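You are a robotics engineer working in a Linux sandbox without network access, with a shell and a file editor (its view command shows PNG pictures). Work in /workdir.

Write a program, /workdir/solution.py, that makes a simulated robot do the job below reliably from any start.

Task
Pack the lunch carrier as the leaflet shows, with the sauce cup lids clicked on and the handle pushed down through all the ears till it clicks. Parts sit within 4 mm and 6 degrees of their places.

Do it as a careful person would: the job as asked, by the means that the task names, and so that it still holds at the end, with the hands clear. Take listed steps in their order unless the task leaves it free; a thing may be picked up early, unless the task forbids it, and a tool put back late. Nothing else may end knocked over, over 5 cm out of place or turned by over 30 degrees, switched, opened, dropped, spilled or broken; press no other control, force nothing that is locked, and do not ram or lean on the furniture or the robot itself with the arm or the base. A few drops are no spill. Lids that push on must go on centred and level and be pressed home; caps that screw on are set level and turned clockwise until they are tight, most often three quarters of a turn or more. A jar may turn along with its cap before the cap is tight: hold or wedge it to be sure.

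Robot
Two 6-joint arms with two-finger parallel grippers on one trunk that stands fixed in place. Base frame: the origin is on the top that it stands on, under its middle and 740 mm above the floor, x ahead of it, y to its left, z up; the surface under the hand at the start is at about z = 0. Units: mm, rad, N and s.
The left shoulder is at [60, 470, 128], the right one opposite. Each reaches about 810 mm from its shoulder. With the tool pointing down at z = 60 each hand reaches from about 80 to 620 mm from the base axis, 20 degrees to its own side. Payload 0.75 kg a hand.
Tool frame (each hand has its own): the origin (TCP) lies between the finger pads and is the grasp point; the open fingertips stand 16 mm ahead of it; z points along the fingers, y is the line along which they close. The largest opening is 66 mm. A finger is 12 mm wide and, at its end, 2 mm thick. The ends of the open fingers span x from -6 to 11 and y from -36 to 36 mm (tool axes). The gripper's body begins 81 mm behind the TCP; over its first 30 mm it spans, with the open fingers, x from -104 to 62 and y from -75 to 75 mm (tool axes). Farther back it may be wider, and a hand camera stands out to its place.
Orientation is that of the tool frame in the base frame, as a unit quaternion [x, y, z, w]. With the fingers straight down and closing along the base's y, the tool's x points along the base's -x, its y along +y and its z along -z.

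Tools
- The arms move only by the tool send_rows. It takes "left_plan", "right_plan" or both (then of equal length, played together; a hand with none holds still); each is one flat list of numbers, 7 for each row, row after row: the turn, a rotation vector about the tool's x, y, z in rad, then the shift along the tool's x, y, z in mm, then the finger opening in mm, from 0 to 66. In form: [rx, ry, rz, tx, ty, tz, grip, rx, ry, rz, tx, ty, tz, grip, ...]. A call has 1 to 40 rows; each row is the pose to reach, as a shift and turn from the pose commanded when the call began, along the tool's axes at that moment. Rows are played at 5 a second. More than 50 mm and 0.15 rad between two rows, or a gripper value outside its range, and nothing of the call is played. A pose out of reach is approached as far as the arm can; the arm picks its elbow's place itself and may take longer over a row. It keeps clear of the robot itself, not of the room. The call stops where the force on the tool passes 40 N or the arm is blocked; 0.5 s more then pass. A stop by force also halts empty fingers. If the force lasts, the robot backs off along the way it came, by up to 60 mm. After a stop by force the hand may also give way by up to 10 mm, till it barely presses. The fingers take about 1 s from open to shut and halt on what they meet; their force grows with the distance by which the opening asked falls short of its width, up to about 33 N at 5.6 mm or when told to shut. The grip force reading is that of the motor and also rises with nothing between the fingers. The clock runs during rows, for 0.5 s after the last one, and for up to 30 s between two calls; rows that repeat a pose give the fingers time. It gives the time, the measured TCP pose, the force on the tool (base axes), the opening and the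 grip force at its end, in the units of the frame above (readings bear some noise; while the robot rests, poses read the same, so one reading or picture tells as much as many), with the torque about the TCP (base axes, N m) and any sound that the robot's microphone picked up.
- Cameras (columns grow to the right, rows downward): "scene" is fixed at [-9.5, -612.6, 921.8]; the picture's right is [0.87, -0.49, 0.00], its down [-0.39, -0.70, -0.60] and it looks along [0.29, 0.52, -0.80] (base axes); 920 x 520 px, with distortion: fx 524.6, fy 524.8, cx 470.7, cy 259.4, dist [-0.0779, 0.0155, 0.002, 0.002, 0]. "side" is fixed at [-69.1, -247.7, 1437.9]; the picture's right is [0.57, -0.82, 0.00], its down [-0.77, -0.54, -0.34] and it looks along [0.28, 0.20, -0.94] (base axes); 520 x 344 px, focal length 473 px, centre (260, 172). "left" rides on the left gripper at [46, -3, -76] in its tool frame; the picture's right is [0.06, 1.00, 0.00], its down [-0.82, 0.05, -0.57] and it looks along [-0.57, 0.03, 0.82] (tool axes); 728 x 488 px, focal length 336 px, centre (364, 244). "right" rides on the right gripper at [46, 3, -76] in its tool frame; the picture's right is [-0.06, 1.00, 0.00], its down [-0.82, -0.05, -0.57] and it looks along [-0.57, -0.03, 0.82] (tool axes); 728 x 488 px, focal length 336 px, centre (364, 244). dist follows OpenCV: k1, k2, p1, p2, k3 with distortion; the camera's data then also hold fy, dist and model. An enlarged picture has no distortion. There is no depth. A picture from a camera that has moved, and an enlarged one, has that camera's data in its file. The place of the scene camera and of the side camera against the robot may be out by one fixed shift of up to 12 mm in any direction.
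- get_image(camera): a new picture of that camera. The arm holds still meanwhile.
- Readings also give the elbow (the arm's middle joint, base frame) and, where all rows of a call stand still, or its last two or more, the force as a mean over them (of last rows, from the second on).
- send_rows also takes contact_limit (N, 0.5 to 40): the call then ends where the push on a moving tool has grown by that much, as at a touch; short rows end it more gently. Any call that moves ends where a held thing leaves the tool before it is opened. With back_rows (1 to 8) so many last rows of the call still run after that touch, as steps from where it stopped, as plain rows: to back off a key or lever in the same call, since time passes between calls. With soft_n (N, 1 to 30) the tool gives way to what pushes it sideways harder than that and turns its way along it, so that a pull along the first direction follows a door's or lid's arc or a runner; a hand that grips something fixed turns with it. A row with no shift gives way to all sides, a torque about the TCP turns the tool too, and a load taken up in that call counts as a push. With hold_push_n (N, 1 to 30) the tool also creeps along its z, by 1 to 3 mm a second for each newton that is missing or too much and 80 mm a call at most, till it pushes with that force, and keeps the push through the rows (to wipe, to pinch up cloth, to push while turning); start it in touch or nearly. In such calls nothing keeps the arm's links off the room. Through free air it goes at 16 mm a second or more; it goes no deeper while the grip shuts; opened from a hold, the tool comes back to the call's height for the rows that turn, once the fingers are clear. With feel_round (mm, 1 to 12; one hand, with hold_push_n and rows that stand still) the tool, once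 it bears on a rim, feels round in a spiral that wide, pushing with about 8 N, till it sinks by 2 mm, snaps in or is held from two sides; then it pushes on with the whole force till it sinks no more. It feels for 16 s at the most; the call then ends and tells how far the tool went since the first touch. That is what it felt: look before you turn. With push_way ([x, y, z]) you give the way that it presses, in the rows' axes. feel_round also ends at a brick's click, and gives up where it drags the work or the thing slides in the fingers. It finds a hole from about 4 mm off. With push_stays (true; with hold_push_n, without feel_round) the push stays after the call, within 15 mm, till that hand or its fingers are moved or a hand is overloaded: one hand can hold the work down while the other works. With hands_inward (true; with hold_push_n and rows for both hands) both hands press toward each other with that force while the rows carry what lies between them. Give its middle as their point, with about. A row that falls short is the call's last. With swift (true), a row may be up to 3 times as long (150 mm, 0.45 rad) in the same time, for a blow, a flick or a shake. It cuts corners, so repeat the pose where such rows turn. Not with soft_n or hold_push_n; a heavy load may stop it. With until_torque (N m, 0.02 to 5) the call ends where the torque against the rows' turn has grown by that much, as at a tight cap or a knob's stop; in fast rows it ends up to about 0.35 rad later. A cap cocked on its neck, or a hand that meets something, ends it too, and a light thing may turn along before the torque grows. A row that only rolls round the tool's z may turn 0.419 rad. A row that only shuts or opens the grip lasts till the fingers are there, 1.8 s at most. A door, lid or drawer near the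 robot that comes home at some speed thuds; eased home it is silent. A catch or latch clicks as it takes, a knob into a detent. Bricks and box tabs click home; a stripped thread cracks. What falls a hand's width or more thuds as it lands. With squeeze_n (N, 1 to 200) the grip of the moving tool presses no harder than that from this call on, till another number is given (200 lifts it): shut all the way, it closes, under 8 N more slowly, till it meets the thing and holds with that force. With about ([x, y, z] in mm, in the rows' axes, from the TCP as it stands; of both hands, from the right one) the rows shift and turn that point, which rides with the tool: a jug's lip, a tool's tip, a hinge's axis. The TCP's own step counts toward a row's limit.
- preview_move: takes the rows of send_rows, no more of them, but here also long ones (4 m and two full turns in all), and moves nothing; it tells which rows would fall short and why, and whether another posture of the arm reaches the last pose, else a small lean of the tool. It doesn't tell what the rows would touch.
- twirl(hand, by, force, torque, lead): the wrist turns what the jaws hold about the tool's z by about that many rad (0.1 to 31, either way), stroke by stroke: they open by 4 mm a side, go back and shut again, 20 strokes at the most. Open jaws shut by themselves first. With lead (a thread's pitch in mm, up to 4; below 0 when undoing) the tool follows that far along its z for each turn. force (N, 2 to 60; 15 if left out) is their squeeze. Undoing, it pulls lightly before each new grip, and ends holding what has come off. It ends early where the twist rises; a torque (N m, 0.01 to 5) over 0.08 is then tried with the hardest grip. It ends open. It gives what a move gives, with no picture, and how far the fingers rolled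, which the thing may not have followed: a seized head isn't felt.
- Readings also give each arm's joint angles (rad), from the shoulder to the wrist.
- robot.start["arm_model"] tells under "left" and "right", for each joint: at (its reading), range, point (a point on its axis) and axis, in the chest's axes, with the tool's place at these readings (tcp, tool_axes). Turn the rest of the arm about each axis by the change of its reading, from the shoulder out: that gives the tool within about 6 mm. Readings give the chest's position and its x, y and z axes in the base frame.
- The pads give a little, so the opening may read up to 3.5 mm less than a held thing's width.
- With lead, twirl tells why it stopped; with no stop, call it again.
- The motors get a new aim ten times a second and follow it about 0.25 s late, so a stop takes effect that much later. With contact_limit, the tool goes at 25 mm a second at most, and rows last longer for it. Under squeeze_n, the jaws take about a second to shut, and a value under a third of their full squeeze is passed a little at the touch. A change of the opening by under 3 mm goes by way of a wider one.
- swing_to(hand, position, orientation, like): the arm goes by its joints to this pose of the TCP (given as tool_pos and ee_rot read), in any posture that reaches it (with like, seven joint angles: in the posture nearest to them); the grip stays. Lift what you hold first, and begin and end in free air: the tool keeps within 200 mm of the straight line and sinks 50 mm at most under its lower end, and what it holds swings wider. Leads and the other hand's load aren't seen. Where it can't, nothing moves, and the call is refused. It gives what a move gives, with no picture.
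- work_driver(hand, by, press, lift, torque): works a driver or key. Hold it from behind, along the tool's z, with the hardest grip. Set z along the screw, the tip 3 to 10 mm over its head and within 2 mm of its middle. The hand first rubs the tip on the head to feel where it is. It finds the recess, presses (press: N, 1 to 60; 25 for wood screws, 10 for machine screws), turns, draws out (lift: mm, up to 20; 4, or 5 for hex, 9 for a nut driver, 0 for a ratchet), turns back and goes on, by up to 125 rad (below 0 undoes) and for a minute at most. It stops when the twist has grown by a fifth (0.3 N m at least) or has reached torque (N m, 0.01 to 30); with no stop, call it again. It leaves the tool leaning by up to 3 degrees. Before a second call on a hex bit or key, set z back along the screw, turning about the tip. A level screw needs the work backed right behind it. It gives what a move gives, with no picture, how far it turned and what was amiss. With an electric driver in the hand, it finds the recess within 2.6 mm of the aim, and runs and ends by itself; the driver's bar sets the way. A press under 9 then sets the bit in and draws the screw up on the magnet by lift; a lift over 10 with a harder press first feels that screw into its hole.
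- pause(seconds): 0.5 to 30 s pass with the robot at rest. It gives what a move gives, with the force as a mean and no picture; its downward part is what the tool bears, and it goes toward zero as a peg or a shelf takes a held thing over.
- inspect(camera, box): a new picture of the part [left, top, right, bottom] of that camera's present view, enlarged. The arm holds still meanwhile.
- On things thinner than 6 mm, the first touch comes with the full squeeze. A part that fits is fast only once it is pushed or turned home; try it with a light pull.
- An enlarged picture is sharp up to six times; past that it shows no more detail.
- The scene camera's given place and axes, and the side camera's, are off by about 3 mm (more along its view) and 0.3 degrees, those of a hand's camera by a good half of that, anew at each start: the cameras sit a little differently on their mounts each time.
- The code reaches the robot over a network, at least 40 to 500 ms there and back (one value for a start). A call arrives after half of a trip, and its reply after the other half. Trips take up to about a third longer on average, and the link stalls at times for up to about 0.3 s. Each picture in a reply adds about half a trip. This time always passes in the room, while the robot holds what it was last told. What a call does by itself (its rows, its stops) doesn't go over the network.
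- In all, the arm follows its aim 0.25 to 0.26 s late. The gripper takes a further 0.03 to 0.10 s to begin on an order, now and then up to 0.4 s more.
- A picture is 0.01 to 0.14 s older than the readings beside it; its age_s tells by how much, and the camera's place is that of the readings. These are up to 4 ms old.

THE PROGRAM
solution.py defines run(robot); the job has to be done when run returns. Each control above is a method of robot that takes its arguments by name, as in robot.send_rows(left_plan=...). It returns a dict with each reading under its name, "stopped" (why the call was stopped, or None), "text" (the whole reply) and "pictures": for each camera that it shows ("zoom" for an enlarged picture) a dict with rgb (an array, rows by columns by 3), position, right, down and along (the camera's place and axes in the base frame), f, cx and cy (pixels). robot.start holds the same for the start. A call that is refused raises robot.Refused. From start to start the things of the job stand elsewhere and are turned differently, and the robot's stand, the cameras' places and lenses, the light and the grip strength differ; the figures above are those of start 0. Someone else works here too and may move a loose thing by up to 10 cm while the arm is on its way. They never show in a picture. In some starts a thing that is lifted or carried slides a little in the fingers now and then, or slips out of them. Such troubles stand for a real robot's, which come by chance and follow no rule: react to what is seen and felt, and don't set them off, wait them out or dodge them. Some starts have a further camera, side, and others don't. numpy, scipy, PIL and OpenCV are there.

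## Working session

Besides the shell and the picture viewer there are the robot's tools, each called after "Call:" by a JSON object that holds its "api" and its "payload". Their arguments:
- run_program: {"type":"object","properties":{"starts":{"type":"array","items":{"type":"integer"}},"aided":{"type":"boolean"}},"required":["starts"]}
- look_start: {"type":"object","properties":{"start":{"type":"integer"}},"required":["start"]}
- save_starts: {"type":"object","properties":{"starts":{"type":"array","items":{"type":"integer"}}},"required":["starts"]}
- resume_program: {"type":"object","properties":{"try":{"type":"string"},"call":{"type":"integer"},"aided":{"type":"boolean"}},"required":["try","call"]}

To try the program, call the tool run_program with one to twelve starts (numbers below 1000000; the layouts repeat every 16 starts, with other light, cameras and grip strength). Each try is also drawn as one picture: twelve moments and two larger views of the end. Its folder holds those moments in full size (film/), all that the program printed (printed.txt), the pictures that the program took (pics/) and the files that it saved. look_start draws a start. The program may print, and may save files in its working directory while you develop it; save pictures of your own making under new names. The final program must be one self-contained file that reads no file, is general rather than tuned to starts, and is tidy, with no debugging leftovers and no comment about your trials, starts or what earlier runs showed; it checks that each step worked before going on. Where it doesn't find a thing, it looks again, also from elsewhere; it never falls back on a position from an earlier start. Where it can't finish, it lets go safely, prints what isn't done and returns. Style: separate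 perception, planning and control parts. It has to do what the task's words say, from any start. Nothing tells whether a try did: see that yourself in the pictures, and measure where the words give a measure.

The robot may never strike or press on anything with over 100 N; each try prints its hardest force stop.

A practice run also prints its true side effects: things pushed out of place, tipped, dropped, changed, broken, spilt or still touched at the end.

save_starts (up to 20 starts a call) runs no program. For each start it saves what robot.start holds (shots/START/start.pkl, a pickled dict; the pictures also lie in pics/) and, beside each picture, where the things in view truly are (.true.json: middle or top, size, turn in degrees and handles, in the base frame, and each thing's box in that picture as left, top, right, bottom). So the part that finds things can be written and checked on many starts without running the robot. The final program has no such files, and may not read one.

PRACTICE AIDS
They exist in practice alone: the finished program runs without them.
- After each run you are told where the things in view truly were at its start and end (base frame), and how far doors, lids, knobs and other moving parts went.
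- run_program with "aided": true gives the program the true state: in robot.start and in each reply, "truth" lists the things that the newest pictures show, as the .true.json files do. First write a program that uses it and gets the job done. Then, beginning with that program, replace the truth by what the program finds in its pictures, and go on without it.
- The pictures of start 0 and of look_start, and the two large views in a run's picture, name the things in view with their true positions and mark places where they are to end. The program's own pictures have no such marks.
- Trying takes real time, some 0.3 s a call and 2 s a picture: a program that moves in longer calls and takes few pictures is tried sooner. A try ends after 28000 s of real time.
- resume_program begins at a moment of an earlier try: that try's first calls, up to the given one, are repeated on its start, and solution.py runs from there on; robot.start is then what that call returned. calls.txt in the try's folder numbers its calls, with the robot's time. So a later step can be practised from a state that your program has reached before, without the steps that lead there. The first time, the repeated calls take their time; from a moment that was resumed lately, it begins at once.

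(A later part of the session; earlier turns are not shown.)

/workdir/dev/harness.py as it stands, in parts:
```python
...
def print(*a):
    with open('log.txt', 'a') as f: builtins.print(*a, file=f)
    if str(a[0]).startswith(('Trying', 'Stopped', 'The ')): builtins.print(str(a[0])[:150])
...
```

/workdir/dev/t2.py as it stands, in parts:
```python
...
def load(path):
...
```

```bash
cd /workdir && cat src/30_parts.py
```

```text
# ======================================================================================
# Perception: the parts
# ======================================================================================

def tone(view, name):
    """One of the picture's features as an image with values of about 0 to 1."""
    if name not in view.tones:
        r, g, b = cv2.split(cv2.GaussianBlur(view.rgb.astype(np.float32), (0, 0), 0.7) + 8)
        wr, wg, wb = np.exp(view.wood)

        def redder():
            return (r - g) / np.maximum(r - b, 0.3 * (wr - wb)) - (wr - wg) / (wr - wb)

        def slopes():
            return [cv2.Sobel(np.log(c + 25), cv2.CV_32F, dx, 1 - dx) for c in (r, g, b) for dx in (0, 1)]

        view.tones[name] = {
            "contrast": lambda: np.log1p(2 * np.linalg.norm(slopes(), axis=0)),
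            "light": lambda: g / wg,
            "steel": lambda: b / wg,
            "navy": lambda: ramp(b / r, 0.65, 1.0) * ramp(g / wg, 1.1, 0.75),
            "pale": lambda: ramp(abs(np.log(r / b)), 0.7, 0.4) * ramp(g / wg, 0.6, 0.9),
            "red": lambda: ramp((r - 1.7 * g + 0.7 * b) / r, 0.3, 0.7) * ramp(b / r, 0.75, 0.6),
            "teal": lambda: ramp((g - r) / wg, 0.1, 0.6),
            "yellow": lambda: ramp(redder(), -0.12, -0.2) * ramp(b / g, 0.6, 0.4),
            "rosewood": lambda: ramp(redder(), 0.03, 0.11) * ramp(redder(), 0.38, 0.3) * ramp(b / r, 0.75, 0.6),
            "warm": lambda: ramp(b / r, 0.8, 0.4),
            "crust": lambda: ramp((r + 2 * g - 3 * b) / (wr + 2 * wg - 3 * wb), 0.95, 1.6),
        }[name]().astype(np.float32)
    return view.tones[name]


class Edge:
    """A stretch of a part's outline: a thin line of a tone, or the border of an area of it.

    The tone lies to the left of the tangents; a border is shifted to the right by swell."""

    def __init__(self, points, tangents, name, line=0.0, swell=0.0, least=0.15):
        self.points, self.tangents = points, np.broadcast_to(tangents, points.shape)
        self.name, self.line, self.swell, self.least = name, line, swell, least

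    @staticmethod
    def circle(radius, z, name, count=90, **more):
        angles = np.linspace(0, 2 * np.pi, count, endpoint=False)
        return Edge(radius * heading(angles) + z * UP, heading(angles + np.pi / 2), name, **more)

    @staticmethod
    def strokes(ends, name, count=6, **more):
        ends = np.array(ends, float)
        points = np.linspace(ends[:, 0], ends[:, 1], count, axis=1).reshape(-1, 3)
        return Edge(points, np.repeat(unit(ends[:, 1] - ends[:, 0]), count, 0), name, **more)

    @staticmethod
    def silhouette(body, eye, name, count=70, **more):
        """The outline of a convex cloud of points as seen from the eye."""
        along = unit(body.mean(0) - eye)
        right = unit(np.cross(along, (0.6, 0.8, 0.01)))
        flat = (body - eye) @ np.c_[right, np.cross(right, along)] / ((body - eye) @ along)[:, None]
        corners = cv2.convexHull((1000 * flat).astype(np.float32), returnPoints=False)[:, 0]
        corners = np.r_[corners, corners[0]]
        run = np.r_[0, np.cumsum(np.linalg.norm(np.diff(flat[corners], axis=0), axis=1))]
        at = np.interp(np.linspace(0, run[-1], count, endpoint=False), run, np.arange(len(run)))
        sides = np.diff(body[corners], axis=0)[at.astype(int)]
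        return Edge(body[corners[at.astype(int)]] + sides * (at % 1)[:, None], unit(sides), name, **more)

    def only(self, keep):
        return Edge(self.points[keep], self.tangents[keep], self.name, self.line, self.swell, self.least)

    def match(self, pose, view, reach):
        """Looks for the edge within reach mm of its expected place.

        Gives rows of (part point, normal and offset of the plane it was seen in), scaled by their
        precision, and how many points were in sight."""
        world = pose @ self.points
        ahead = (view.pose.inv @ world)[:, 2] > 20
        if not ahead.any():
            return np.zeros((0, 7)), 0
        world, tangents = world[ahead], self.tangents[ahead] @ pose.R.T
        rays = world - view.pose.p
        distance = np.linalg.norm(rays, axis=1, keepdims=True)
        across = unit(np.cross(rays, tangents))
        pixel = float(np.median(distance)) / view.focal[0]
        step = max(pixel / 2, 0.1)
        side = int(round(max(self.line + pixel, 1.3 * pixel, 0.5) / step))
        offsets = step * np.arange(-int(reach / step) - side - 1, int(reach / step) + side + 2)
        probes = world[:, None] + across[:, None] * (offsets + self.swell)[:, None]
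        values, seen = view.read(tone(view, self.name), view.project(probes))
        values = cv2.blur(values, (side // 2 * 2 + 1, 1))
        before, middle, after = values[:, :-2 * side], values[:, side:-side], values[:, 2 * side:]
        response = middle - (before + after) / 2 - abs(before - after) / 3 if self.line else before - after
        offsets = offsets[side:-side]
        best = 1 + (response * (1 - 0.4 * (offsets / offsets[-1]) ** 2))[:, 1:-1].argmax(1)
        low, top, high = (response[np.arange(len(best)), best + i] for i in (-1, 0, 1))
        found = offsets[best] + step * np.clip(0.5 * (high - low) / np.maximum(2 * top - low - high, 1e-6), -1, 1)
        normals = unit(np.cross(rays + across * found[:, None], tangents))
        planes = np.c_[normals, normals @ view.pose.p] / np.hypot(0.15 + distance / 2500, 0.3 * pixel)
        seen = (seen & ~view.screen(view.pose.inv @ probes) if view.screen else seen).all(1)
        good = seen & (top > self.least) & (abs(found) < reach)
        return np.c_[self.points[ahead], planes][good], int(seen.sum())


def fit_outline(shape, pose, views, spread, reaches=(5.0, 2.5, 1.5)):
    """Fits a shape's outline to the pictures; spread is the doubt about its pose, as a twist.

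    Gives the pose, the share of the outline in sight that agrees with it, and the pose's covariance."""
    prior, x = np.diag(np.array(spread, float) ** -2.0), np.zeros(6)
    for reach in reaches:
        now = pose.moved(x)
        matches = [edge.match(now, view, reach) for view in views for edge in shape.outline(now.inv @ view.pose.p)]
        matches = [(rows, count) for rows, count in matches if count]
        if sum(len(rows) for rows, _ in matches) < 12:
            return pose, 0.0, np.linalg.inv(prior)
        rows = np.vstack([rows for rows, _ in matches])

        def misses(x):
            return (pose.moved(x) @ rows[:, :3] * rows[:, 3:6]).sum(1) - rows[:, 6]

        x, info = robust_solve(misses, x, 4 * prior, [2 * reach, reach, reach / 1.5, reach / 1.5])
    share = (abs(misses(x)) < 2.5).sum() / sum(count for _, count in matches)
    return pose.moved(x), share, np.linalg.inv(info / 4 + prior)


class Map:
    """Pictures laid over each other as seen from above, at the height of a part's telling feature."""

    def __init__(self, views, area, z, step):
        self.step = step
        self.grid = level_grid(np.add(area, (-70, 70, -70, 70)), z, step).astype(np.float32)
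        self.layers = []
        for view in views:
            pixels = view.project(self.grid).astype(np.float32)
            span = ((self.grid - view.pose.p) ** 2).sum(-1) / max(view.pose.p[2] - z, 1.0) / view.focal[0]
            weight = view.read(view.free, pixels)[1] * ramp(span, 1.8 + step, 1.2).astype(np.float32)
            self.layers.append((view, pixels, weight))
        self.weight = sum(weight for _, _, weight in self.layers)
        self.seen = (self.weight > 0.1).astype(np.float32)

    def tone(self, name, prepare=lambda image: image):
        total = sum(weight * prepare(view.read(tone(view, name), pixels)[0]) for view, pixels, weight in self.layers)
        return total / (self.weight + 0.03 * min(len(self.layers), 12))

    def offsets(self, reach):
        steps = self.step * np.arange(-int(reach / self.step) - 1, int(reach / self.step) + 2)
        return np.meshgrid(steps, steps, indexing="ij")

    def mean(self, image, mask, least=0.55):
        """The image's mean under a sliding mask, lessened where little of the mask is in sight."""
        kernel = (mask / mask.sum()).astype(np.float32)
        total, seen = (cv2.filter2D(a, -1, kernel, borderType=cv2.BORDER_CONSTANT) for a in (image * self.seen, self.seen))
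        return total / np.maximum(seen, least)

    def ring(self, image, inner, outer, least=0.55):
        radius = np.hypot(*self.offsets(outer))
        return self.mean(image, (radius >= inner) & (radius <= outer), least)

    def bar(self, image, length, width, border):
        """How well a bar of this size stands out at its best turn, and that turn."""
        x, y = self.offsets(np.hypot(length, width) / 2 + 3 * border)
        turns, scores = np.radians(np.arange(0, 180, 12)), []
        for turn in turns:
            out = np.maximum(abs(x * np.cos(turn) + y * np.sin(turn)) - length / 2,
                             abs(y * np.cos(turn) - x * np.sin(turn)) - width / 2)
            scores.append(self.mean(image, out < 0, 0.8) - self.mean(image, abs(out - 1.5 * border) < border / 2, 0.3))
        return np.max(scores, 0), turns[np.argmax(scores, 0)]


def widened(image):
    return cv2.dilate(image, cv2.getStructuringElement(cv2.MORPH_CROSS, (3, 3)))


def thin_lines(image):
    lines = cv2.morphologyEx(image, cv2.MORPH_TOPHAT, cv2.getStructuringElement(cv2.MORPH_ELLIPSE, (7, 7)))
    return widened(ramp(lines, 0.08, 0.25))


class Shape:
    """What a kind of part looks like. Its origin is the middle of its foot.

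    score() tells where a map at the height level, with cells step mm wide, shows it (above least);
    outline() gives the edges that a camera sees from a place in the part's own frame."""

    step, least = 2.0, 0.4
    round = clicks = False
    foot = 0.0
    play_in_hand = (3, 1.0, 3, 0.04, 0.08, 0.02)

    def hull(self):
        return np.vstack([Edge.circle(self.radius, z, "", 12).points for z in (0, self.height)])

    def columns(self):
        """Upright cylinders that enclose the part, as rows of x, y, top and radius."""
        return np.array([[0, 0, self.height, self.radius]])

    def feet(self):
        """The points that have to be over their places when the part is set down."""
        return np.outer([0] if self.round else [-1, 1], (self.radius, 0, 0))

    def turn(self, pose, views):
        return pose

    def rest(self, pose, views):
        return pose


class Tin(Shape):
    """A tin; its x axis runs through the ears."""

    radius, height, level = 62.0, 52.0, 51.0
    RIM, BEAD, FLOOR, PITCH, DIVIDER, EAR = 59.25, 1.75, 7.0, 46.3, 36.5, 42.0

    def __init__(self, colour, divided=True):
        self.colour, self.divided = colour, divided

    def score(self, chart):
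        navy = chart.tone("navy", widened)
        rim = chart.ring(navy, 58, 60.5, 0.45) - chart.ring(navy, 49, 53, 0.2)
        return rim * ramp(chart.ring(chart.tone("pale"), 50, 55, 0.2), 0.2, 0.5), None

    def columns(self):
        return np.array([[0, 0, self.height, self.radius], [60, 0, self.EAR, 14], [-60, 0, self.EAR, 14]])

    def _clear_of_wall(self, points, eye):
        on_rim = points + (eye - points) * (self.level - points[..., 2:]) / (eye[2] - points[..., 2:])
        return np.linalg.norm(on_rim[..., :2], axis=-1)

    def hides(self, points, eye):
        """Which points in the tin lie behind its wall or its divider."""
        way = points[..., 1] / (points[..., 1] - eye[1] + 1e-9)
        behind = (way > 0) & (way < 1) & (points[..., 2] + way * (eye[2] - points[..., 2]) < self.DIVIDER + 1)
        return behind | (points[..., 2] < self.level) & (self._clear_of_wall(points, eye) > 56.5)

    def marks(self, eye):
        """The edges that tell how the tin is turned."""
        bars = [[(68.6, -8, self.EAR), (68.6, 8, self.EAR)]] + [[(62.5, y, self.EAR), (66.5, y, self.EAR)] for y in (-10.2, 10.2)]
        ears = Edge.strokes(np.vstack([bars, np.multiply(bars, (-1, -1, 1))]), "steel", line=1.0, least=0.08)
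        edges = [ears.only(self._clear_of_wall(ears.points, eye) > 62.5)]
        if self.divided:
            wall = Edge.strokes([[(-53, 0, self.DIVIDER), (53, 0, self.DIVIDER)]], "light", 40, line=1.0, least=0.03)
            edges.append(wall.only(self._clear_of_wall(wall.points, eye) < 55))
        return edges

    def outline(self, eye):
        return [Edge.circle(self.RIM, 50.9, "light", swell=-self.BEAD)] + self.marks(eye)

    def turn(self, pose, views):
        """The pose turned about the tin's axis to where its marks show best."""
        def strength(turned, view):
            total = 0.0
            for edge in self.marks(turned.inv @ view.pose.p):
                if len(edge.points):
                    sides = edge.points[:, None] + np.cross(edge.tangents, UP)[:, None] * np.array([[-3], [0], [3]])
                    values, seen = view.read(tone(view, edge.name), view.project(turned @ sides))
                    lines = values[:, 1] - 0.75 * values[:, ::2].max(1) - 0.25 * values[:, ::2].min(1)
                    total += (np.clip(lines, -0.05, 0.2) * seen.all(1)).sum()
            return total

        tried = [pose.turned(turn) for turn in np.radians(np.arange(-90, 90, 1.5))]
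        return max(tried, key=lambda turned: sum(strength(turned, view) for view in views))

    def likeness(self, pose, views):
        """How much of the wall in sight has this tin's colour."""
        total, count = 0.0, 1
        for view in views:
            wall, eye = Edge.circle(59, 26, self.colour).points, pose.inv @ view.pose.p
            wall = wall[((eye - wall)[:, :2] * wall[:, :2]).sum(1) > 59 * 0.25 * eye[2]]
            if len(wall):
                values, seen = view.read(tone(view, self.colour), view.project(pose @ wall)[None])
                total, count = total + values[seen].sum(), count + seen.sum()
        return total / count


class Cup(Shape):
    radius, height, level, step, round = 22.0, 31.0, 31.0, 1.0, True

    def score(self, chart):
        lines = chart.tone("steel", thin_lines)
        return chart.ring(lines, 20.7, 21.9, 0.7) - 1.5 * chart.ring(lines, 0, 16, 0.2), None

    def outline(self, eye):
        return [Edge.circle(21.3, self.height, "steel", 60, line=0.7, least=0.08)]


class PackedCup(Cup):
    def score(self, chart):
        warm = chart.tone("warm") - chart.tone("red")
        return chart.ring(warm, 0, 19, 0.7) - chart.ring(warm, 22, 26, 0.2), None

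    def outline(self, eye):
        return [Edge.circle(20.5, self.height, "warm", 60)]


class CupLid(Shape):
    radius, height, level, round, clicks = 25.0, 11.5, 7.0, True, True
    SEAT = 23.0

    def score(self, chart):
        red = chart.tone("red")
        return chart.ring(red, 0, 23, 0.7) - chart.ring(red, 29, 36, 0.2), None

    def outline(self, eye):
        top, foot = (Edge.circle(self.radius, z, "red", 60) for z in (self.height - 0.5, 0.5))
        facing = top.points[:, :2] @ eye[:2] > self.radius ** 2
        shiny = unit(eye - foot.points)[:, 2] > 0.88
        return [top.only(~facing), foot.only(facing & ~shiny)]


class TinLid(Shape):
    radius, height, level, round = 61.0, 34.0, 10.0, True

    def score(self, chart):
        teal = chart.tone("teal")
        return chart.ring(teal, 25, 57) - chart.ring(teal, 63, 70, 0.2), None

    def outline(self, eye):
        return [Edge.circle(59.0, 7.3, "teal")]


def spindle(stations, z, flatness=1.0):
    """Points on a round body along the x axis; stations are (x, radius) for one half of it."""
    angles = np.linspace(0, 2 * np.pi, 32, endpoint=False)
    return np.array([(sign * x, radius * np.cos(a), z + flatness * radius * np.sin(a))
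                     for x, radius in stations for sign in (-1, 1) for a in angles])


class Roll(Shape):
    """A spring roll; its x axis runs along it."""

    radius, height, level = 38.0, 25.0, 14.0
    play_in_hand = (3, 0.2, 2, 1e-4, 0.05, 0.003)
    TONE, DISH = "crust", 4.0
    BODY = spindle([(10, 15), (31, 14.8), (35.5, 13), (38, 6)], 12.5, 25 / 30)

    def columns(self):
        return np.array([[x, 0, self.height, 17] for x in (-24, 0, 24)])

    def score(self, chart):
        return chart.bar(chart.tone(self.TONE), 68, 22, 8)

    def outline(self, eye):
        return [Edge.silhouette(self.BODY, eye, self.TONE)]

    def rest(self, pose, views):
        """The pose at the height of what the roll lies on: the pale dish or the table."""
        beside = pose @ Edge.strokes([[(-25, y, 0), (25, y, 0)] for y in (-28, 28)], "").points
        reads = [view.read(tone(view, "pale"), view.project(beside)[None]) for view in views]
        pale = sum(values[seen].sum() for values, seen in reads) > 0.3 * sum(seen.sum() for _, seen in reads)
        return pose.raised(self.DISH * pale - pose.p[2])


class PackedRoll(Roll):
    TONE = "warm"
    BODY = spindle([(10, 15), (31, 14.8), (36, 12.5)], 12.5, 25 / 30)
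    rest = Shape.rest


class Handle(Shape):
    """The carrier's handle; its origin lies between the tips of its legs and its x axis runs through them."""

    radius, height, level, least, foot, clicks = 66.0, 194.0, 184.5, 0.35, 10.0, True
    SEAT = 19.0
    GRIP = spindle([(0, 9.5), (25, 9.2), (52, 7.5)], level)

    LEGS = np.array([[(x + dx, sign * y, z) for y, z in ((2, 0), (7, 15), (7, 184)) for sign in (-1, 1)
                      for dx in (-1.25, 1.25)] for x in (-64.75, 64.75)])
    BAR = np.array([(x, y, z) for x in (-63.5, 63.5) for y in (-7, 7) for z in (153.5, 156)])

    def hull(self):
        return np.array([(x, y, z) for x in (-66, 66) for y in (-7, 7) for z in (0, 100, self.height)], float)

    def columns(self):
        return np.array([[x, 0, self.height, 16] for x in np.linspace(-56, 56, 6)])

    def score(self, chart):
        return chart.bar(chart.tone("rosewood"), 104, 15, 8)

    def outline(self, eye):
        return [Edge.silhouette(self.GRIP, eye, "rosewood")]


class WholeHandle(Handle):
    """The handle with its legs, which mirror their surroundings and show only by their edges."""

    def steel(self, eye):
        return [Edge.silhouette(body, eye, "contrast", 90, line=0.5, least=0.1) for body in (*self.LEGS, self.BAR)]

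    def outline(self, eye):
        return super().outline(eye) + self.steel(eye)

    def swing(self, pose, views):
        """The pose swung about the grip to where the legs show best."""
        pivot = UP * self.level
        swings = rot(np.radians([(x, y, 0) for x in np.arange(-12, 12.1, 0.3) for y in np.arange(-6, 6.1, 0.2)]))
        score = 0.0
        for view in views:
            points = np.vstack([edge.points for edge in self.steel(pose.inv @ view.pose.p)[:2]])
            swung = pose @ ((points - pivot) @ swings.transpose(0, 2, 1) + pivot)
            values, seen = view.read(tone(view, "contrast"), view.project(swung))
            score += (np.minimum(values, 1.0) * seen).sum(1)
        return pose @ Pose(pivot, swings[np.argmax(score)]) @ Pose(-pivot)


def candidates(shape, views, area=WORK_AREA, foot=0.0):
    """Poses at which the pictures show the shape, each with its score, the likeliest first."""
    chart = Map(views, area, foot + shape.level, shape.step)
    score, turns = shape.score(chart)
    x, y = chart.grid[..., 0], chart.grid[..., 1]
    score = score * ((x > area[0]) & (x < area[1]) & (y > area[2]) & (y < area[3]))
    found = []
    while score.max() > shape.least:
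        at = np.unravel_index(score.argmax(), score.shape)
        found.append((score[at], Pose.flat((x[at], y[at], foot), 0.0 if turns is None else turns[at])))
        score = score * (np.hypot(x - x[at], y - y[at]) > shape.radius)
    return found
```

```bash
cd /workdir && cat src/20_table.py; cat dev/harness.py; cat dev/mk.sh; cat dev/ed.py; cat dev/fake.py
```

```text
# ======================================================================================
# Perception: pictures and the table
# ======================================================================================

def ramp(x, zero, one):
    return np.clip((x - zero) / (one - zero), 0, 1)


def finger_points(opening):
    """Corners of both fingers in the tool frame, as an array [finger, point, axis]."""
    one = np.array([(x, opening / 2 + y, z) for z, xs, ys in FINGER_SECTIONS for x in xs for y in ys])
    return np.stack([one, one * (1, -1, 1)])


class View:
    """A picture with its camera's pose."""

    def __init__(self, picture):
        self.rgb = np.asarray(picture["rgb"])
        self.size = np.array(self.rgb.shape[1::-1])
        self.focal = np.array([picture["f"], picture.get("fy", picture["f"])], float)
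        self.centre = np.array([picture["cx"], picture["cy"]]) - 0.5
        axes = np.stack([picture["right"], picture["down"], picture["along"]], 1)
        self.pose = Pose(picture["position"], rot(rotvec(axes)))
        self.free = np.ones(self.rgb.shape[:2], np.uint8)
        self.wood = self.screen = None
        self.tones = {}

    def within(self, frame):
        """The same picture with its camera's pose told in another frame."""
        other = copy.copy(self)
        other.pose = frame.inv @ self.pose
        return other

    def into(self, tin):
        """The same picture for a look at what lies in a tin, whose walls hide some of it."""
        other, camera = copy.copy(self), tin.pose.inv @ self.pose
        other.screen = lambda before_camera: tin.shape.hides(camera @ before_camera, camera.p)
        return other

    def project(self, points):
        local = self.pose.inv @ points
        return self.centre + self.focal * local[..., :2] / np.maximum(local[..., 2:], 0.1)

    def read(self, image, pixels):
        """The image's values at a 2-D array of pixels, and which of these are in sight."""
        pixels = pixels.astype(np.float32)
        return (cv2.remap(image, pixels, None, cv2.INTER_LINEAR, borderMode=cv2.BORDER_REPLICATE),
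                cv2.remap(self.free, pixels, None, cv2.INTER_NEAREST) > 0)

    def hide(self, points, border=5):
        """Marks what lies behind a convex body as out of sight."""
        hull = cv2.convexHull(np.clip(self.project(points), -9000, 9000).astype(np.int32))
        cv2.fillConvexPoly(self.free, hull, 0)
        cv2.polylines(self.free, [hull], True, 0, 2 * border)

    def hide_fingers(self, tool, opening):
        for finger in tool @ finger_points(opening):
            for i in range(0, len(finger) - 4, 4):
                self.hide(finger[i:i + 8])

    def box_around(self, points):
        """The part of the picture that shows these points, for an enlargement."""
        pixels = np.clip(self.project(points), 0, self.size)
        low, high = pixels.min(0), pixels.max(0)
        half = self.size / 2 * np.clip(((high - low) / self.size).max(), 1 / 6, 0.9)
        middle = np.clip((low + high) / 2, half, self.size - half)
        return [int(v) for v in np.r_[middle - half, middle + half]]


def meet_level(camera, directions, z=0.0):
    rays = directions @ camera.R.T
    return camera.p + rays * (z - camera.p[2]) / np.minimum(rays[..., 2:], -1e-3)


def level_grid(area, z, step):
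    """Points [x index, y index, axis] that cover area = (x0, x1, y0, y1) at a height."""
    x, y = np.meshgrid(np.arange(area[0], area[1], step), np.arange(area[2], area[3], step), indexing="ij")
    return np.stack([x, y, np.full(x.shape, float(z))], -1)


def top_view(view, image, area, z, step, coarsest):
    """The image as seen from straight above, where a pixel spans less than coarsest mm.

    Gives the grid, the values and where they are valid, or None if nothing is in sight."""
    def sample(grid):
        values, seen = view.read(image, view.project(grid))
        span = ((grid - view.pose.p) ** 2).sum(-1) / max(view.pose.p[2] - z, 1.0) / view.focal[0]
        return grid, values, seen & (span < coarsest)

    grid, _, seen = sample(level_grid(area, z, 10.0))
    if seen.sum() < 9:
        return None
    low, high = grid[seen].min(0) - 10, grid[seen].max(0) + 10
    return sample(level_grid((low[0], high[0], low[1], high[1]), z, step))


def find_seams(view):
    """Camera rays to the dark lines along and across the planks; also notes the wood's colour."""
    nothing = [np.zeros((0, 3))] * 2
    top = top_view(view, cv2.GaussianBlur(view.rgb.astype(np.float32), (0, 0), 0.6), TABLE_AREA, 0, 1.0, 3.5)
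    if top is None:
        return nothing
    grid, image, seen = top
    log = np.log(image + 8)
    smooth = cv2.GaussianBlur(log, (0, 0), 1.5)
    warm, yellow = smooth[..., 0] - smooth[..., 1], smooth[..., 1] - smooth[..., 2]
    brown = seen & (warm > 0.27) & (warm < 0.7) & (yellow > 0.35) & (yellow < 1.35) & (image[..., 0] > 45)
    if brown.sum() < 1500:
        return nothing
    wood = view.wood = np.median(smooth[brown], 0)
    bare = (seen & (abs(warm - wood[0] + wood[1]) < 0.13) & (abs(yellow - wood[1] + wood[2]) < 0.35)
            & (smooth[..., 0] > wood[0] - 0.9))
    bare = cv2.erode(bare.astype(np.uint8), np.ones((9, 9), np.uint8), borderValue=0) > 0
    grey = cv2.GaussianBlur(log[..., :2].mean(-1), (0, 0), 1.4)
    rays = []
    for axis, blur in enumerate([(3, 0.1), (0.1, 3)]):
        line = cv2.GaussianBlur(grey, (0, 0), sigmaX=blur[0], sigmaY=blur[1])
        curve = np.roll(line, 1, axis) + np.roll(line, -1, axis) - 2 * line
        depth = np.minimum(np.roll(line, 4, axis), np.roll(line, -4, axis)) - line
        after, before = np.roll(curve, -1, axis), np.roll(curve, 1, axis)
        peak = bare & (curve > after) & (curve >= before) & (depth > 0.045)
        points = grid[peak]
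        points[:, axis] += 0.5 * (after - before)[peak] / (2 * curve - after - before)[peak]
        rays.append(unit(view.pose.inv @ points))
    return rays


def thinned(rows, count):
    return rows[np.linspace(0, len(rows) - 1, count).astype(int)] if len(rows) > count else rows


def off_nearest(x, marks):
    if len(marks) == 0:
        return np.full(x.shape, 1e3)
    return x - marks[np.abs(x[..., None] - marks).argmin(-1)]


class Table:
    """The seams between the planks, mapped from enlarged pictures of one fixed camera."""

    def __init__(self, views):
        rays = [find_seams(view) for view in views]
        along, across = (np.vstack([r[i] for r in rays]) for i in (0, 1))
        if len(along) < 500:
            raise Trouble("the seams of the table are not to be seen")
        given = views[0].pose
        middle = np.array([300.0, 0.0, 0.0])
        few = thinned(along, 4000)

        def camera(x):
            return Pose(middle + rot(x[2:]) @ (given.p - middle) * (1 + x[1]), rot(x[2:]) @ given.R)

        def rhythm(x):
            return np.exp(2j * np.pi * meet_level(camera(x), few)[:, 0] / PLANK).mean()

        tried = np.arange(-0.05, 0.051, 0.005)
        x = max((np.array([0, scale, 0, 0, yaw]) for scale in tried for yaw in tried), key=lambda x: abs(rhythm(x)))
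        x[0] = np.angle(rhythm(x)) * PLANK / (2 * np.pi)
        x, _ = robust_solve(lambda x: wrap(meet_level(camera(x), few)[:, 0] - x[0], PLANK), x,
                            1e-6 * np.eye(5), [3, 3, 2, 1, 1, 1])
        self.camera = camera(x)
        self.wood = np.median([view.wood for view in views if view.wood is not None], 0)
        for view in views:
            view.pose, view.wood = self.camera, self.wood
        self.seams = x[0] + PLANK * np.arange(-3, 20)
        xs = meet_level(self.camera, along)[:, 0]
        for i, seam in enumerate(self.seams):
            near = xs[abs(xs - seam) < 1.5]
            if len(near) > 60:
                self.seams[i] = np.median(near)
        self.ends, self.end_planks = np.zeros(0), []
        self._add_ends(meet_level(self.camera, across))

    def _add_ends(self, points):
        """Notes the rows of plank ends among these points, and which planks end there."""
        for _ in range(12):
            points = points[abs(off_nearest(points[:, 1], self.ends)) > 6]
            if len(points) < 50:
                return
            ys = np.sort(points[:, 1])
            y = ys[np.argmax(np.searchsorted(ys, ys + 0.7) - np.searchsorted(ys, ys - 0.7))]
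            row = abs(points[:, 1] - y) < 0.9
            planks = np.flatnonzero(np.bincount(np.searchsorted(self.seams, points[row, 0])) > 22)
            if len(planks) >= 2 and np.ptp(planks) >= 2:
                self.ends = np.r_[self.ends, np.median(points[row, 1])]
                self.end_planks.append(planks)
            points = points[~row]

    def _search(self, start, along, across, covariance):
        """A coarse camera pose for an arm that is not calibrated yet."""
        steps = np.radians(np.arange(-10, 10.1, 1.25))
        turns = np.stack(np.meshgrid(steps, steps, steps), -1).reshape(-1, 3)
        shifts = turns @ np.linalg.solve(covariance[3:, 3:], covariance[3:, :3])
        rays = np.einsum("nij,kj->nki", rot(turns), thinned(along, 250) @ start.R.T)
        reach = -rays[..., 0] / rays[..., 2]
        prior, best = np.linalg.inv(covariance + np.diag(np.r_[[9.0] * 3, [1e-4] * 3])), (-np.inf, None)
        for dz in (-16, -8, 0, 8, 16):
            places = start.p + shifts + UP * dz
            rhythm = np.exp(2j * np.pi * (places[:, :1] + reach * places[:, 2:] - self.seams[10]) / PLANK).mean(1)
            twists = np.c_[places - start.p, turns]
            twists[:, 0] -= np.angle(rhythm) * PLANK / (2 * np.pi)
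            scores = abs(rhythm) - 0.002 * ((twists @ prior) * twists).sum(1)
            if scores.max() > best[0]:
                best = scores.max(), twists[scores.argmax()]
        x, _ = robust_solve(lambda x: self._misses(start.moved(x), along, across[:0]), best[1], prior,
                            [3, 3, 2, 1, 0.5, 0.3])
        points = meet_level(start.moved(x), across)

        def support(shift):
            planks = np.searchsorted(self.seams, points[:, 0] + shift[0])
            hits = sum(((abs(points[:, 1] + shift[1] - y) < 1.2) * (0.3 + np.isin(planks, there))).sum()
                       for y, there in zip(self.ends, self.end_planks))
            return hits - 1.5 * (x + shift) @ prior @ (x + shift)

        return x + max((np.array([dx, dy, 0, 0, 0, 0]) for dx in (-PLANK, 0, PLANK)
                        for dy in np.arange(-45.0, 45.0)), key=support)

    def _misses(self, camera, along, across):
        points = meet_level(camera, np.vstack([along, across]))
        misses = np.r_[off_nearest(points[:len(along), 0], self.seams), off_nearest(points[len(along):, 1], self.ends)]
        return misses / np.hypot(1, ((points - camera.p) ** 2).sum(1) / camera.p[2] / 480)

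    def register(self, view, covariance):
        """Corrects the view's pose by the seams in it. Gives its new covariance, or None."""
        start = view.pose
        along, across = find_seams(view)
        if len(along) < 200:
            return None
        along, across = thinned(along, 700), thinned(across, 200)
        unsure = np.trace(covariance[3:, 3:]) > 0.012 ** 2 or np.trace(covariance[:3, :3]) > 4 ** 2
        for coarse in [True] if unsure else [False, True]:
            x = self._search(start, along, across, covariance) if coarse else np.zeros(6)
            loose = np.linalg.inv(9 * covariance)
            x, info = robust_solve(lambda x: self._misses(start.moved(x), along, across), x, loose,
                                   [2, 2, 1, 1, 0.5, 0.3, 0.2, 0.15, 0.15])
            if np.mean(abs(self._misses(start.moved(x), along, across[:0])) < 0.3) > 0.55:
                view.pose = start.moved(x)
                return np.linalg.inv(info / 10 + loose)
        return None

import pickle, time, traceback, os, io
np.set_printoptions(suppress=True, linewidth=200, precision=1)
import builtins
def print(*a):
    with open('log.txt', 'a') as f: builtins.print(*a, file=f)
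    if str(a[0]).startswith(('Trying', 'Stopped', 'The ')): builtins.print(str(a[0])[:150])
class Spy:
    def __init__(s, robot):
        s._r = robot; s.start = robot.start; s.Refused = robot.Refused; s.n = 0; s.log = []; s.truth = robot.start.get('truth'); s.t = 0; s.last = None
    def __getattr__(s, name):
        f = getattr(s._r, name)
        def call(**kw):
            s.n += 1
            r = f(**kw); d = dict(r); d.pop('pictures', None)
            s.log.append((s.n, name, kw, d)); s.t = r.get('time', s.t)
            if 'time' in r: s.last = r
            if r.get('pictures') and r.get('truth'): s.truth = r['truth']
            odd = [l for l in r['text'].split('\n') if l and not l.startswith(('time', 'left_', 'right_', 'chest', 'left joints', 'right joints', 'truth'))]
            if odd and not r.get('pictures'): print('   #%d' % s.n, ' | '.join(odd)[:300])
            return r
        return call
SPY = None; VIEWS = []; FITS = []
def P(p): return '%s yaw %.1f tilt %s' % (p.p, np.degrees(p.yaw), np.degrees(p.R[:2, 2]))
def view_id(v):
    if not hasattr(v.tones, 'ident') and '_id' not in v.tones:
        v.tones['_id'] = len(VIEWS)
        VIEWS.append(dict(rgb=cv2.imencode('.png', v.rgb)[1].ravel(), f=v.focal, c=v.centre, p=v.pose.p, R=v.pose.R, free=cv2.imencode('.png', v.free)[1].ravel(), wood=v.wood, n=SPY.n, truth=SPY.truth))
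    return v.tones['_id']
_fit = fit_outline
def fit_outline(shape, pose, views, spread, *a, **k):
    out = _fit(shape, pose, views, spread, *a, **k)
    FITS.append(dict(shape=(type(shape).__name__, dict(shape.__dict__)), pose=(pose.p, pose.R), out=(out[0].p, out[0].R), views=[(view_id(v), v.pose.p, v.pose.R) for v in views], spread=spread, a=a, k=k, share=out[1], n=SPY.n))
    d = pose.twist_to(out[0])
    if len(views) < 8: print('   fit%d %s v%d share %.2f moved %s %s -> %s' % (len(FITS) - 1, type(shape).__name__, len(views), out[1], d[:3], np.degrees(d[3:]), out[0].p))
    return out
def traced(cls, name, after):
    f = getattr(cls, name)
    def g(self, *a, **k):
        r = f(self, *a, **k); after(self, r, *a, **k); return r
    setattr(cls, name, g)
def held(arm):
    if not arm.held: return ''
    tr = ' '.join('%s%s/%d/%d' % (t['name'][:2], [int(c) for c in t['centre']], t['yaw'], t['tilt']) for t in (SPY.last.get('truth') or []) if t['name'].endswith('tin') or t['name'] == 'carrier handle') if 'handle' in arm.held.name else ''
    return ' held ' + P(arm.held.place.inv @ arm.pose @ arm.held.grip) + ' F %s ' % SPY.last[arm.side + '_wrist_force'] + tr
traced(Arm, 'go', lambda s, r, *g, **k: print('   go #%d miss %s%s' % (SPY.n, s.miss(g[-1]), held(s))))
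traced(Arm, 'grip', lambda s, r, *a, **k: print('   grip #%d %s width %.1f force %.1f' % (SPY.n, s.side, s.width, SPY.last[s.side + '_grip_force'])))
traced(Arm, 'press', lambda s, r, *a, **k: print('   press #%d %.0f %s' % (SPY.n, a[0], held(s))))
_learn = Calibration.learn; LEARN = []
def learn(s, q, cam, cov):
    d = s.expect_camera(q)[0].twist_to(cam); LEARN.append((s.chain.shoulder[1] > 0, q, cam.p, cam.R, cov, d, SPY.n)); _learn(s, q, cam, cov)
Calibration.learn = learn
class Pk(pickle.Pickler):
    def persistent_id(s, o):
        if isinstance(o, Spy): return 'robot'
        if isinstance(o, type) and globals().get(o.__name__) is o and o.__module__ == Pose.__module__: return o.__name__
class Un(pickle.Unpickler):
    def persistent_load(s, i): return SPY if i == 'robot' else G[i]
G = dict(globals())
def report(job):
    tr = SPY.truth or []
    base = [t for t in tr if t['name'] == job.scene.top.name]
    if base:
        B = Pose.flat(base[0]['centre'][:2] + [0], np.radians(base[0]['yaw']))
        print('  TRUE', '; '.join('%s %s yaw %.0f tilt %s' % (t['name'], B.inv @ t['centre'], np.degrees(wrap(np.radians(t['yaw']) - B.yaw, np.pi)), t.get('tilt')) for t in tr if np.hypot(*(B.inv @ t['centre'])[:2]) < 70))
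    B = job.scene.top.pose.raised(-job.scene.top.pose.p[2])
    print('  SEEN', '; '.join('%s %s yaw %.1f' % (p.name, (B.inv @ p.pose).p, np.degrees(wrap(p.pose.yaw - B.yaw, np.pi))) for p in job.scene.parts if p.packed))
_advance = Job.advance; _run = run
class Enough(BaseException): pass
def advance(job):
    job.count = i = getattr(job, 'count', -1) + 1
    for a in job.arms:
        if a.view: a.view.tones = {}
    Pk(open('state%d.pkl' % SPY.n, 'wb')).dump((job, SPY.n))
    todo = job.scene.to_do(); k = job.scene.in_order.index(todo[0]) + 1 if todo else 0
    what = 'recover' if job.troubled else 'survey' if job.scene.missing() else '%d %s' % (k, todo[0].name)
    if k > LAST and what[0].isdigit(): raise Enough
    print('STEP %s after call %d t=%.0f cpu %.0f' % (what, SPY.n, SPY.t, time.process_time())); STEPS.append(what.split()[0][:3])
    _advance(job)
    if job.scene.top.pose: report(job)
Job.advance = advance; STEPS = []
def trouble_init(s, *a):
    Exception.__init__(s, *a); print('   TROUBLE', a, [f.name for f in traceback.extract_stack()[-7:-1]])
Trouble.__init__ = trouble_init
_work = Job.work
def work(job):
    try: _work(job)
    except Exception: print(traceback.format_exc()); raise
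Job.work = work
def run(robot):
    global SPY, Job
    SPY = Spy(robot); t0 = time.time()
    try:
        if RESUME:
            job, SPY.n = Un(open('/workdir/runs/%s/state%d.pkl' % RESUME, 'rb')).load()
            Job.__init__ = lambda s, r: s.__dict__.update(job.__dict__)
        _run(SPY)
    except Enough: pass
    finally:
        builtins.print(' '.join(STEPS), '| calls', SPY.n, 'real', int(time.time() - t0))
        pickle.dump(dict(log=SPY.log, views=VIEWS, fits=FITS, learn=LEARN), open('log.pkl', 'wb'))
import sys
#!/bin/bash
# mk.sh [last step] [run dir] [first step] [extra file]
cd /workdir; cat src/[0-6]*.py dev/harness.py $4 > solution.py
echo "LAST = ${1:-99}" >> solution.py
if [ -n "$2" ] && [ "$2" != "-" ]; then echo "RESUME = ('$2', $3)" >> solution.py; else echo "RESUME = None" >> solution.py; fi
python3 -c "import runpy; runpy.run_path('solution.py')"
def sub(path, a, b, n=1):
    s = open(path).read(); assert s.count(a) >= 1, (path, a); open(path, 'w').write(s.replace(a, b) if n == 0 else s.replace(a, b, n))
def between(path, a, b, new):
    s = open(path).read(); i = s.index(a); j = s.index(b, i + 1) if b else len(s); open(path, 'w').write(s[:i] + new + s[j:])
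G, T, PT, S, PL, C, J = ['src/%s.py' % n for n in '10_geometry 20_table 30_parts 35_scene 40_plan 50_control 60_job'.split()]
exec(open('dev/base.py').read())
import json
def truth(s):
    T={}
    for f in glob.glob('shots/%d/pics/*.true.json'%s):
        d=json.load(open(f)); d=d if isinstance(d,list) else d.get('things',d)
        for t in d: T[(t['name'],tuple(t['centre']))]=t
    return list(T.values())
class R: pass
def fake(s):
    r=R(); r.start=pickle.load(open('shots/%d/start.pkl'%s,'rb')); r.Refused=KeyError
    job=Job(r); T=truth(s); sc=job.scene
    for p in sc.parts:
        t=[t for t in T if t['name']==p.name]
        if not t: continue
        t=t[0]; T.remove(t); p.pose=Pose.flat(t['centre'][:2]+[p.shape.foot],np.radians(t['yaw']))
    sc.holder=sc.handle.pose.raised(-10)
    for t in T:
        if t['name']=='leaflet': sc.leaflet=Pose.flat((t['centre'][0]-70,t['centre'][1],0),np.radians(t['yaw']+90))
    return job
```

```bash
cd /workdir && cat dev/base.py | head -70; ls runs | tail -30; ls runs/016_start16 | head -50 | tr '\n' ' '; python3 - <<'E'
import json,glob
seen=set()
for f in glob.glob('shots/16/pics/*.true.json'):
    d=json.load(open(f)); d=d if isinstance(d,list) else d.get('things',d)
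    for t in d:
        if t['name'] not in seen: seen.add(t['name']); print({k:v for k,v in t.items() if k!='box'})
E
```

```text
import sys, time, glob, pickle; sys.path.insert(0, 'dev')
exec(''.join(open(f).read() for f in sorted(glob.glob('src/*.py'))))
np.set_printoptions(suppress=True, linewidth=200, precision=2)
def mkview(d):
    rgb = d['rgb'] if d['rgb'].ndim == 3 else cv2.imdecode(d['rgb'], 1)
    v = View(dict(rgb=rgb, f=d['f'][0], fy=d['f'][1], cx=d['c'][0] + .5, cy=d['c'][1] + .5, position=d['p'], right=d['R'][:, 0], down=d['R'][:, 1], along=d['R'][:, 2]))
    v.free = d['free'] if d['free'].shape == rgb.shape[:2] else cv2.imdecode(d['free'], 0); v.wood = d['wood']; return v
def loadsv(n):
    vs, tr = pickle.load(open('dev/sv_%s.pkl' % n, 'rb')); return [mkview(d) for d in vs], tr
def sheet(ims, cols, path='view/a.png'):
    ims = [im if im.ndim == 3 else np.dstack([im] * 3) for im in ims]
    h = max(i.shape[0] for i in ims); w = max(i.shape[1] for i in ims)
    ims = [np.pad(i, ((0, h - i.shape[0] + 2), (0, w - i.shape[1] + 2), (0, 0))) for i in ims]
    while len(ims) % cols: ims.append(ims[0] * 0)
    cv2.imwrite(path, np.clip(np.vstack([np.hstack(ims[i:i + cols]) for i in range(0, len(ims), cols)]), 0, 255).astype(np.uint8)[..., ::-1])
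def draw(v, shape, pose, size=260, base=None, reach=2.5, margin=1.35):
    c = pose @ (0, 0, shape.height / 2); px = v.project(c); r = margin * max(shape.radius, shape.height / 2) * v.focal[0] / max((v.pose.inv @ c)[2], 20)
    if (v.pose.inv @ c)[2] < 20 or (px < -r / 3).any() or (px > v.size + r / 3).any(): return None
    r = min(r, 400)
    k = size / 2 / r; M = np.array([[k, 0, size / 2 - k * px[0]], [0, k, size / 2 - k * px[1]]])
    src = v.rgb if base is None else np.dstack([np.clip(tone(v, base) * 200, 0, 255).astype(np.uint8)] * 3)
    im = cv2.warpAffine(src, M, (size, size), flags=cv2.INTER_CUBIC)
    if hasattr(shape, 'outline'):
        for e in shape.outline(pose.inv @ v.pose.p):
            if not len(e.points): continue
            w = pose @ e.points; w = w + e.swell * unit(np.cross(w - v.pose.p, e.tangents @ pose.R.T))
            for q in v.project(w): cv2.circle(im, tuple(int(a) for a in np.clip((M[:, :2] @ q + M[:, 2]) * 16, -1e6, 1e6)), 10, (0, 255, 0), -1, cv2.LINE_AA, 4)
    return im
class Log:
    def __init__(s, run):
        s.__dict__ = pickle.load(open(glob.glob('runs/%s*' % run.replace('_', '_start') if '_' not in run else 'runs/' + run.replace('_', '_start'))[0] + '/log.pkl', 'rb'))
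    def view(s, i): return mkview(s.views[i])
    def fit(s, i):
        f = s.fits[i]; sh = object.__new__(globals()[f['shape'][0]]); sh.__dict__.update(f['shape'][1]); vs = []
        for j, p, R in f['views']: v = s.view(j); v.pose = Pose(p, R); v.id = j; vs.append(v)
        return sh, Pose(*f['pose']), Pose(*f['out']), vs, f
def label(im, t):
    im = np.ascontiguousarray(im); cv2.putText(im, t, (3, 14), 0, 0.5, (255, 0, 255), 1, cv2.LINE_AA); return im
008_start6
009_start6
010_start2
010_start6
011_start13
011_start2
012_start2
012_start3
012_start4
012_start5
012_start7
012_start8
013_start2
014_start2
015_start10
015_start13
015_start4
015_start5
015_start7
015_start9
016_start11
016_start12
016_start14
016_start15
016_start16
016_start17
016_start20
016_start21
017_start14
017_start17
calls.txt film film.png log.pkl log.txt pics printed.txt solution.py state0.pkl state119.pkl state148.pkl state176.pkl state214.pkl state227.pkl state229.pkl state262.pkl state269.pkl state271.pkl state275.pkl state277.pkl state281.pkl state283.pkl state287.pkl state289.pkl state293.pkl state295.pkl state299.pkl state301.pkl state305.pkl state307.pkl state311.pkl state313.pkl state317.pkl state319.pkl state323.pkl state325.pkl state329.pkl state33.pkl state331.pkl state335.pkl state337.pkl state341.pkl state343.pkl state64.pkl state93.pkl {'name': 'teal tin', 'centre': [260.0, -72.0, 26.0], 'size': [139.0, 120.0, 52.0], 'yaw': -88.0, 'tilt': 0, 'foot_top_z': [0.0, 52.0]}
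{'name': 'cream tin', 'centre': [165.0, 95.0, 26.0], 'size': [139.0, 120.0, 52.0], 'yaw': -6.0, 'tilt': 0, 'foot_top_z': [0.0, 52.0]}
{'name': 'yellow tin', 'centre': [456.0, 54.0, 26.0], 'size': [139.0, 120.0, 52.0], 'yaw': 3.0, 'tilt': 0, 'foot_top_z': [0.0, 52.0]}
{'name': 'tin lid', 'centre': [348.0, -469.0, 17.0], 'size': [120.0, 120.0, 34.0], 'yaw': 148.0, 'tilt': 0, 'foot_top_z': [0.0, 34.0]}
{'name': 'sauce cup', 'centre': [366.0, 218.0, 16.0], 'size': [43.0, 43.0, 31.0], 'yaw': -105.0, 'tilt': 0, 'foot_top_z': [0.0, 31.0]}
{'name': 'spring roll', 'centre': [118.0, -153.0, 13.0], 'size': [76.0, 30.0, 25.0], 'yaw': -95.0, 'tilt': 0, 'foot_top_z': [0.0, 25.0]}
{'name': 'sauce cup lid', 'centre': [400.0, 394.0, 6.0], 'size': [50.0, 50.0, 12.0], 'yaw': 11.0, 'tilt': 0, 'foot_top_z': [0.0, 12.0]}
{'name': 'carrier handle', 'centre': [446.0, -195.0, 107.0], 'size': [132.0, 19.0, 194.0], 'yaw': -82.0, 'tilt': 2, 'foot_top_z': [10.0, 204.0]}
{'name': 'square dish', 'centre': [257.0, -245.0, 4.0], 'size': [130.0, 130.0, 8.0], 'yaw': -90.0, 'tilt': 0, 'foot_top_z': [0.0, 8.0]}
{'name': 'handle holder', 'centre': [449.0, -195.0, 25.0], 'size': [180.0, 70.0, 50.0], 'yaw': -82.0, 'tilt': 0, 'foot_top_z': [0.0, 50.0]}
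{'name': 'leaflet', 'centre': [665.0, 182.0, 133.0], 'size': [420.0, 193.0, 265.0], 'yaw': -87.0, 'tilt': 0, 'foot_top_z': [0.0, 265.0]}
```

```bash
cd /workdir && for r in runs/016_*; do grep -B1 -m40 -E "^   press #[0-9]+ 4 " $r/log.txt | grep -E "go #" | cut -c1-120 | head -4; done; grep -n -A22 "STEP 4 " runs/016_start17/log.txt | cut -c1-150 | tail -12; df -h . | tail -1; du -sh runs
```

```text
   go #176 miss [ 0.4 -1.8  9. ] held [1.6 1.1 7.9] yaw 0.1 tilt [-0.7 -0.4] F [0.5, -4.9, 15.2] 
94-   fit68 PackedCup v2 share 1.00 moved [-0.1  1.4  0. ] [-0.  0.  0.] -> [240.8  31.8   7. ]
95-   go #132 miss [ 0.2  0.3 -2.1] held [-0.4 -0.  23.9] yaw -0.2 tilt [0.1 0.3] F [1.4, -4.1, 2.6] 
96-   go #133 miss [ 0.4 -0.4  0.5] held [ 0.3  0.5 12.5] yaw -0.0 tilt [-0.1 -0. ] F [1.5, -1.7, 3.8] 
97-   fit69 CupLid v2 share 0.72 moved [ 0.3 -0.  -0. ] [-0.   0.3  0. ] -> [ 3.  -0.2 20.4]
98-   fit70 CupLid v2 share 0.91 moved [-0.2  0.  -0. ] [ 1.5  4.  -0. ] -> [ 2.5 -0.1 20.4]
99-   #137 heard: snap
100-   go #137 miss [ 0.1 -0.5  1.5] held [0.9 0.7 0.6] yaw 0.1 tilt [3.9 1.4] F [0.9, -3.0, 5.1] 
101-   grip #138 left width 56.7 force 0.0
102-   go #139 miss [ 1.  -2.1  2.4]
103-   fit71 Tin v2 share 0.79 moved [ 0.4  1.1 -0.6] [ 1.2 -0.4 -0. ] -> [231.6   5.   -0.6]
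104-   fit72 Tin v2 share 0.85 moved [ 0.4  0.4 -0. ] [ 0.   0.  -0.1] -> [231.6   4.4   0. ]
105-   fit73 PackedCup v2 share 1.00 moved [-0.1  0.1  0. ] [ 0.  0. -0.] -> [220.7 -22.1   7. ]
/dev/vda        252G  6.8G   75G   9% /
5.0G	runs
```

```bash
cd /workdir && cat dev/sl.py; cat dev/ev.py; grep -l "left the tool" runs/*/log.txt | while read f; do echo -n "$f: "; awk '/^STEP/{s=$0} /#[0-9]+ .*left the tool/{print s}' $f | cut -c1-40 | tr '\n' ';'; echo; done
```

```text
exec(open('dev/base.py').read())
for run in sys.argv[1:]:
  for d in sorted(glob.glob('runs/%s*' % run)):
    L = pickle.load(open(d + '/log.pkl', 'rb'))['log']; prev = {}; out = []
    for n, name, kw, r in L:
        if name != 'send_rows' or not r.get('truth'): continue
        for s in ('left', 'right'):
            if r[s + '_grip_force'] < 5: prev.pop(s, None); continue
            T = Pose(r[s + '_tool_pos'], Rotation.from_quat(r[s + '_ee_rot']).as_matrix())
            c = [t for t in r['truth'] if s not in prev or t['name'] == prev[s][0]]
            if not c: continue
            t = min(c, key=lambda t: np.linalg.norm(T.inv @ t['centre'] - (0, 0, 12)))
            now = (t['name'], T.inv @ t['centre'], t['tilt'], T.p)
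            if s in prev and (np.linalg.norm(now[1] - prev[s][1]) > (2.2 if np.linalg.norm(now[3] - prev[s][3]) < 80 else 12) or abs(now[2] - prev[s][2]) > 2):
                out.append('#%d %s d=%s tilt %d->%d' % (n, t['name'], (now[1] - prev[s][1]).round(1), prev[s][2], now[2]))
            prev[s] = now
    print(d[5:], '; '.join(out))
# events: things moving while not near a closed hand; in-hand slides
exec(open('dev/base.py').read())
for run in sys.argv[1:]:
  for d in sorted(glob.glob('runs/%s*' % run)):
    L = pickle.load(open(d + '/log.pkl', 'rb'))['log']; prev = None; print(d)
    for n, name, kw, r in L:
        if 'time' not in r or not r.get('truth'): continue
        tr = r['truth']
        if r.get('stopped'): print('  #%d t=%.0f' % (n, r['time']), r['stopped'][:70], [l for l in r['text'].split('\n') if 'heard' in l])
        if prev:
            for t in tr:
                old = [p for p in prev if p['name'] == t['name']]
                if len(old) < len([p for p in tr if p['name'] == t['name']]): continue
                if t['name'] in ('sauce cup', 'sauce cup lid', 'spring roll') and len(old) < 2: continue
                o = min(old, key=lambda p: np.linalg.norm(np.subtract(p['centre'], t['centre'])))
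                dd = np.linalg.norm(np.subtract(o['centre'], t['centre']))
                near = min(np.linalg.norm(np.subtract(r[s + '_tool_pos'], t['centre'])) for s in ('left', 'right'))
                if dd > 6 and near > 95: print('  #%d t=%.0f %s %s -> %s hand %.0f' % (n, r['time'], t['name'], o['centre'], t['centre'], near))
        keep = [p for p in (prev or []) if len([t for t in tr if t['name'] == p['name']]) < len([t for t in prev if t['name'] == p['name']])]
        prev = tr + keep
runs/012_start4/log.txt: STEP 7 spring roll after call 207 t=437 ;
runs/012_start5/log.txt: STEP 2 sauce cup after call 60 t=92 real;
runs/015_start10/log.txt: STEP 7 spring roll after call 252 t=462 ;STEP 7 spring roll after call 268 t=485 ;
runs/015_start13/log.txt: STEP 7 spring roll after call 230 t=422 ;
runs/015_start5/log.txt: STEP 2 sauce cup after call 110 t=158 cp;
runs/015_start7/log.txt: STEP 8 spring roll after call 268 t=457 ;
runs/015_start9/log.txt: STEP 7 spring roll after call 269 t=515 ;
runs/016_start16/log.txt: STEP 7 spring roll after call 214 t=362 ;
```

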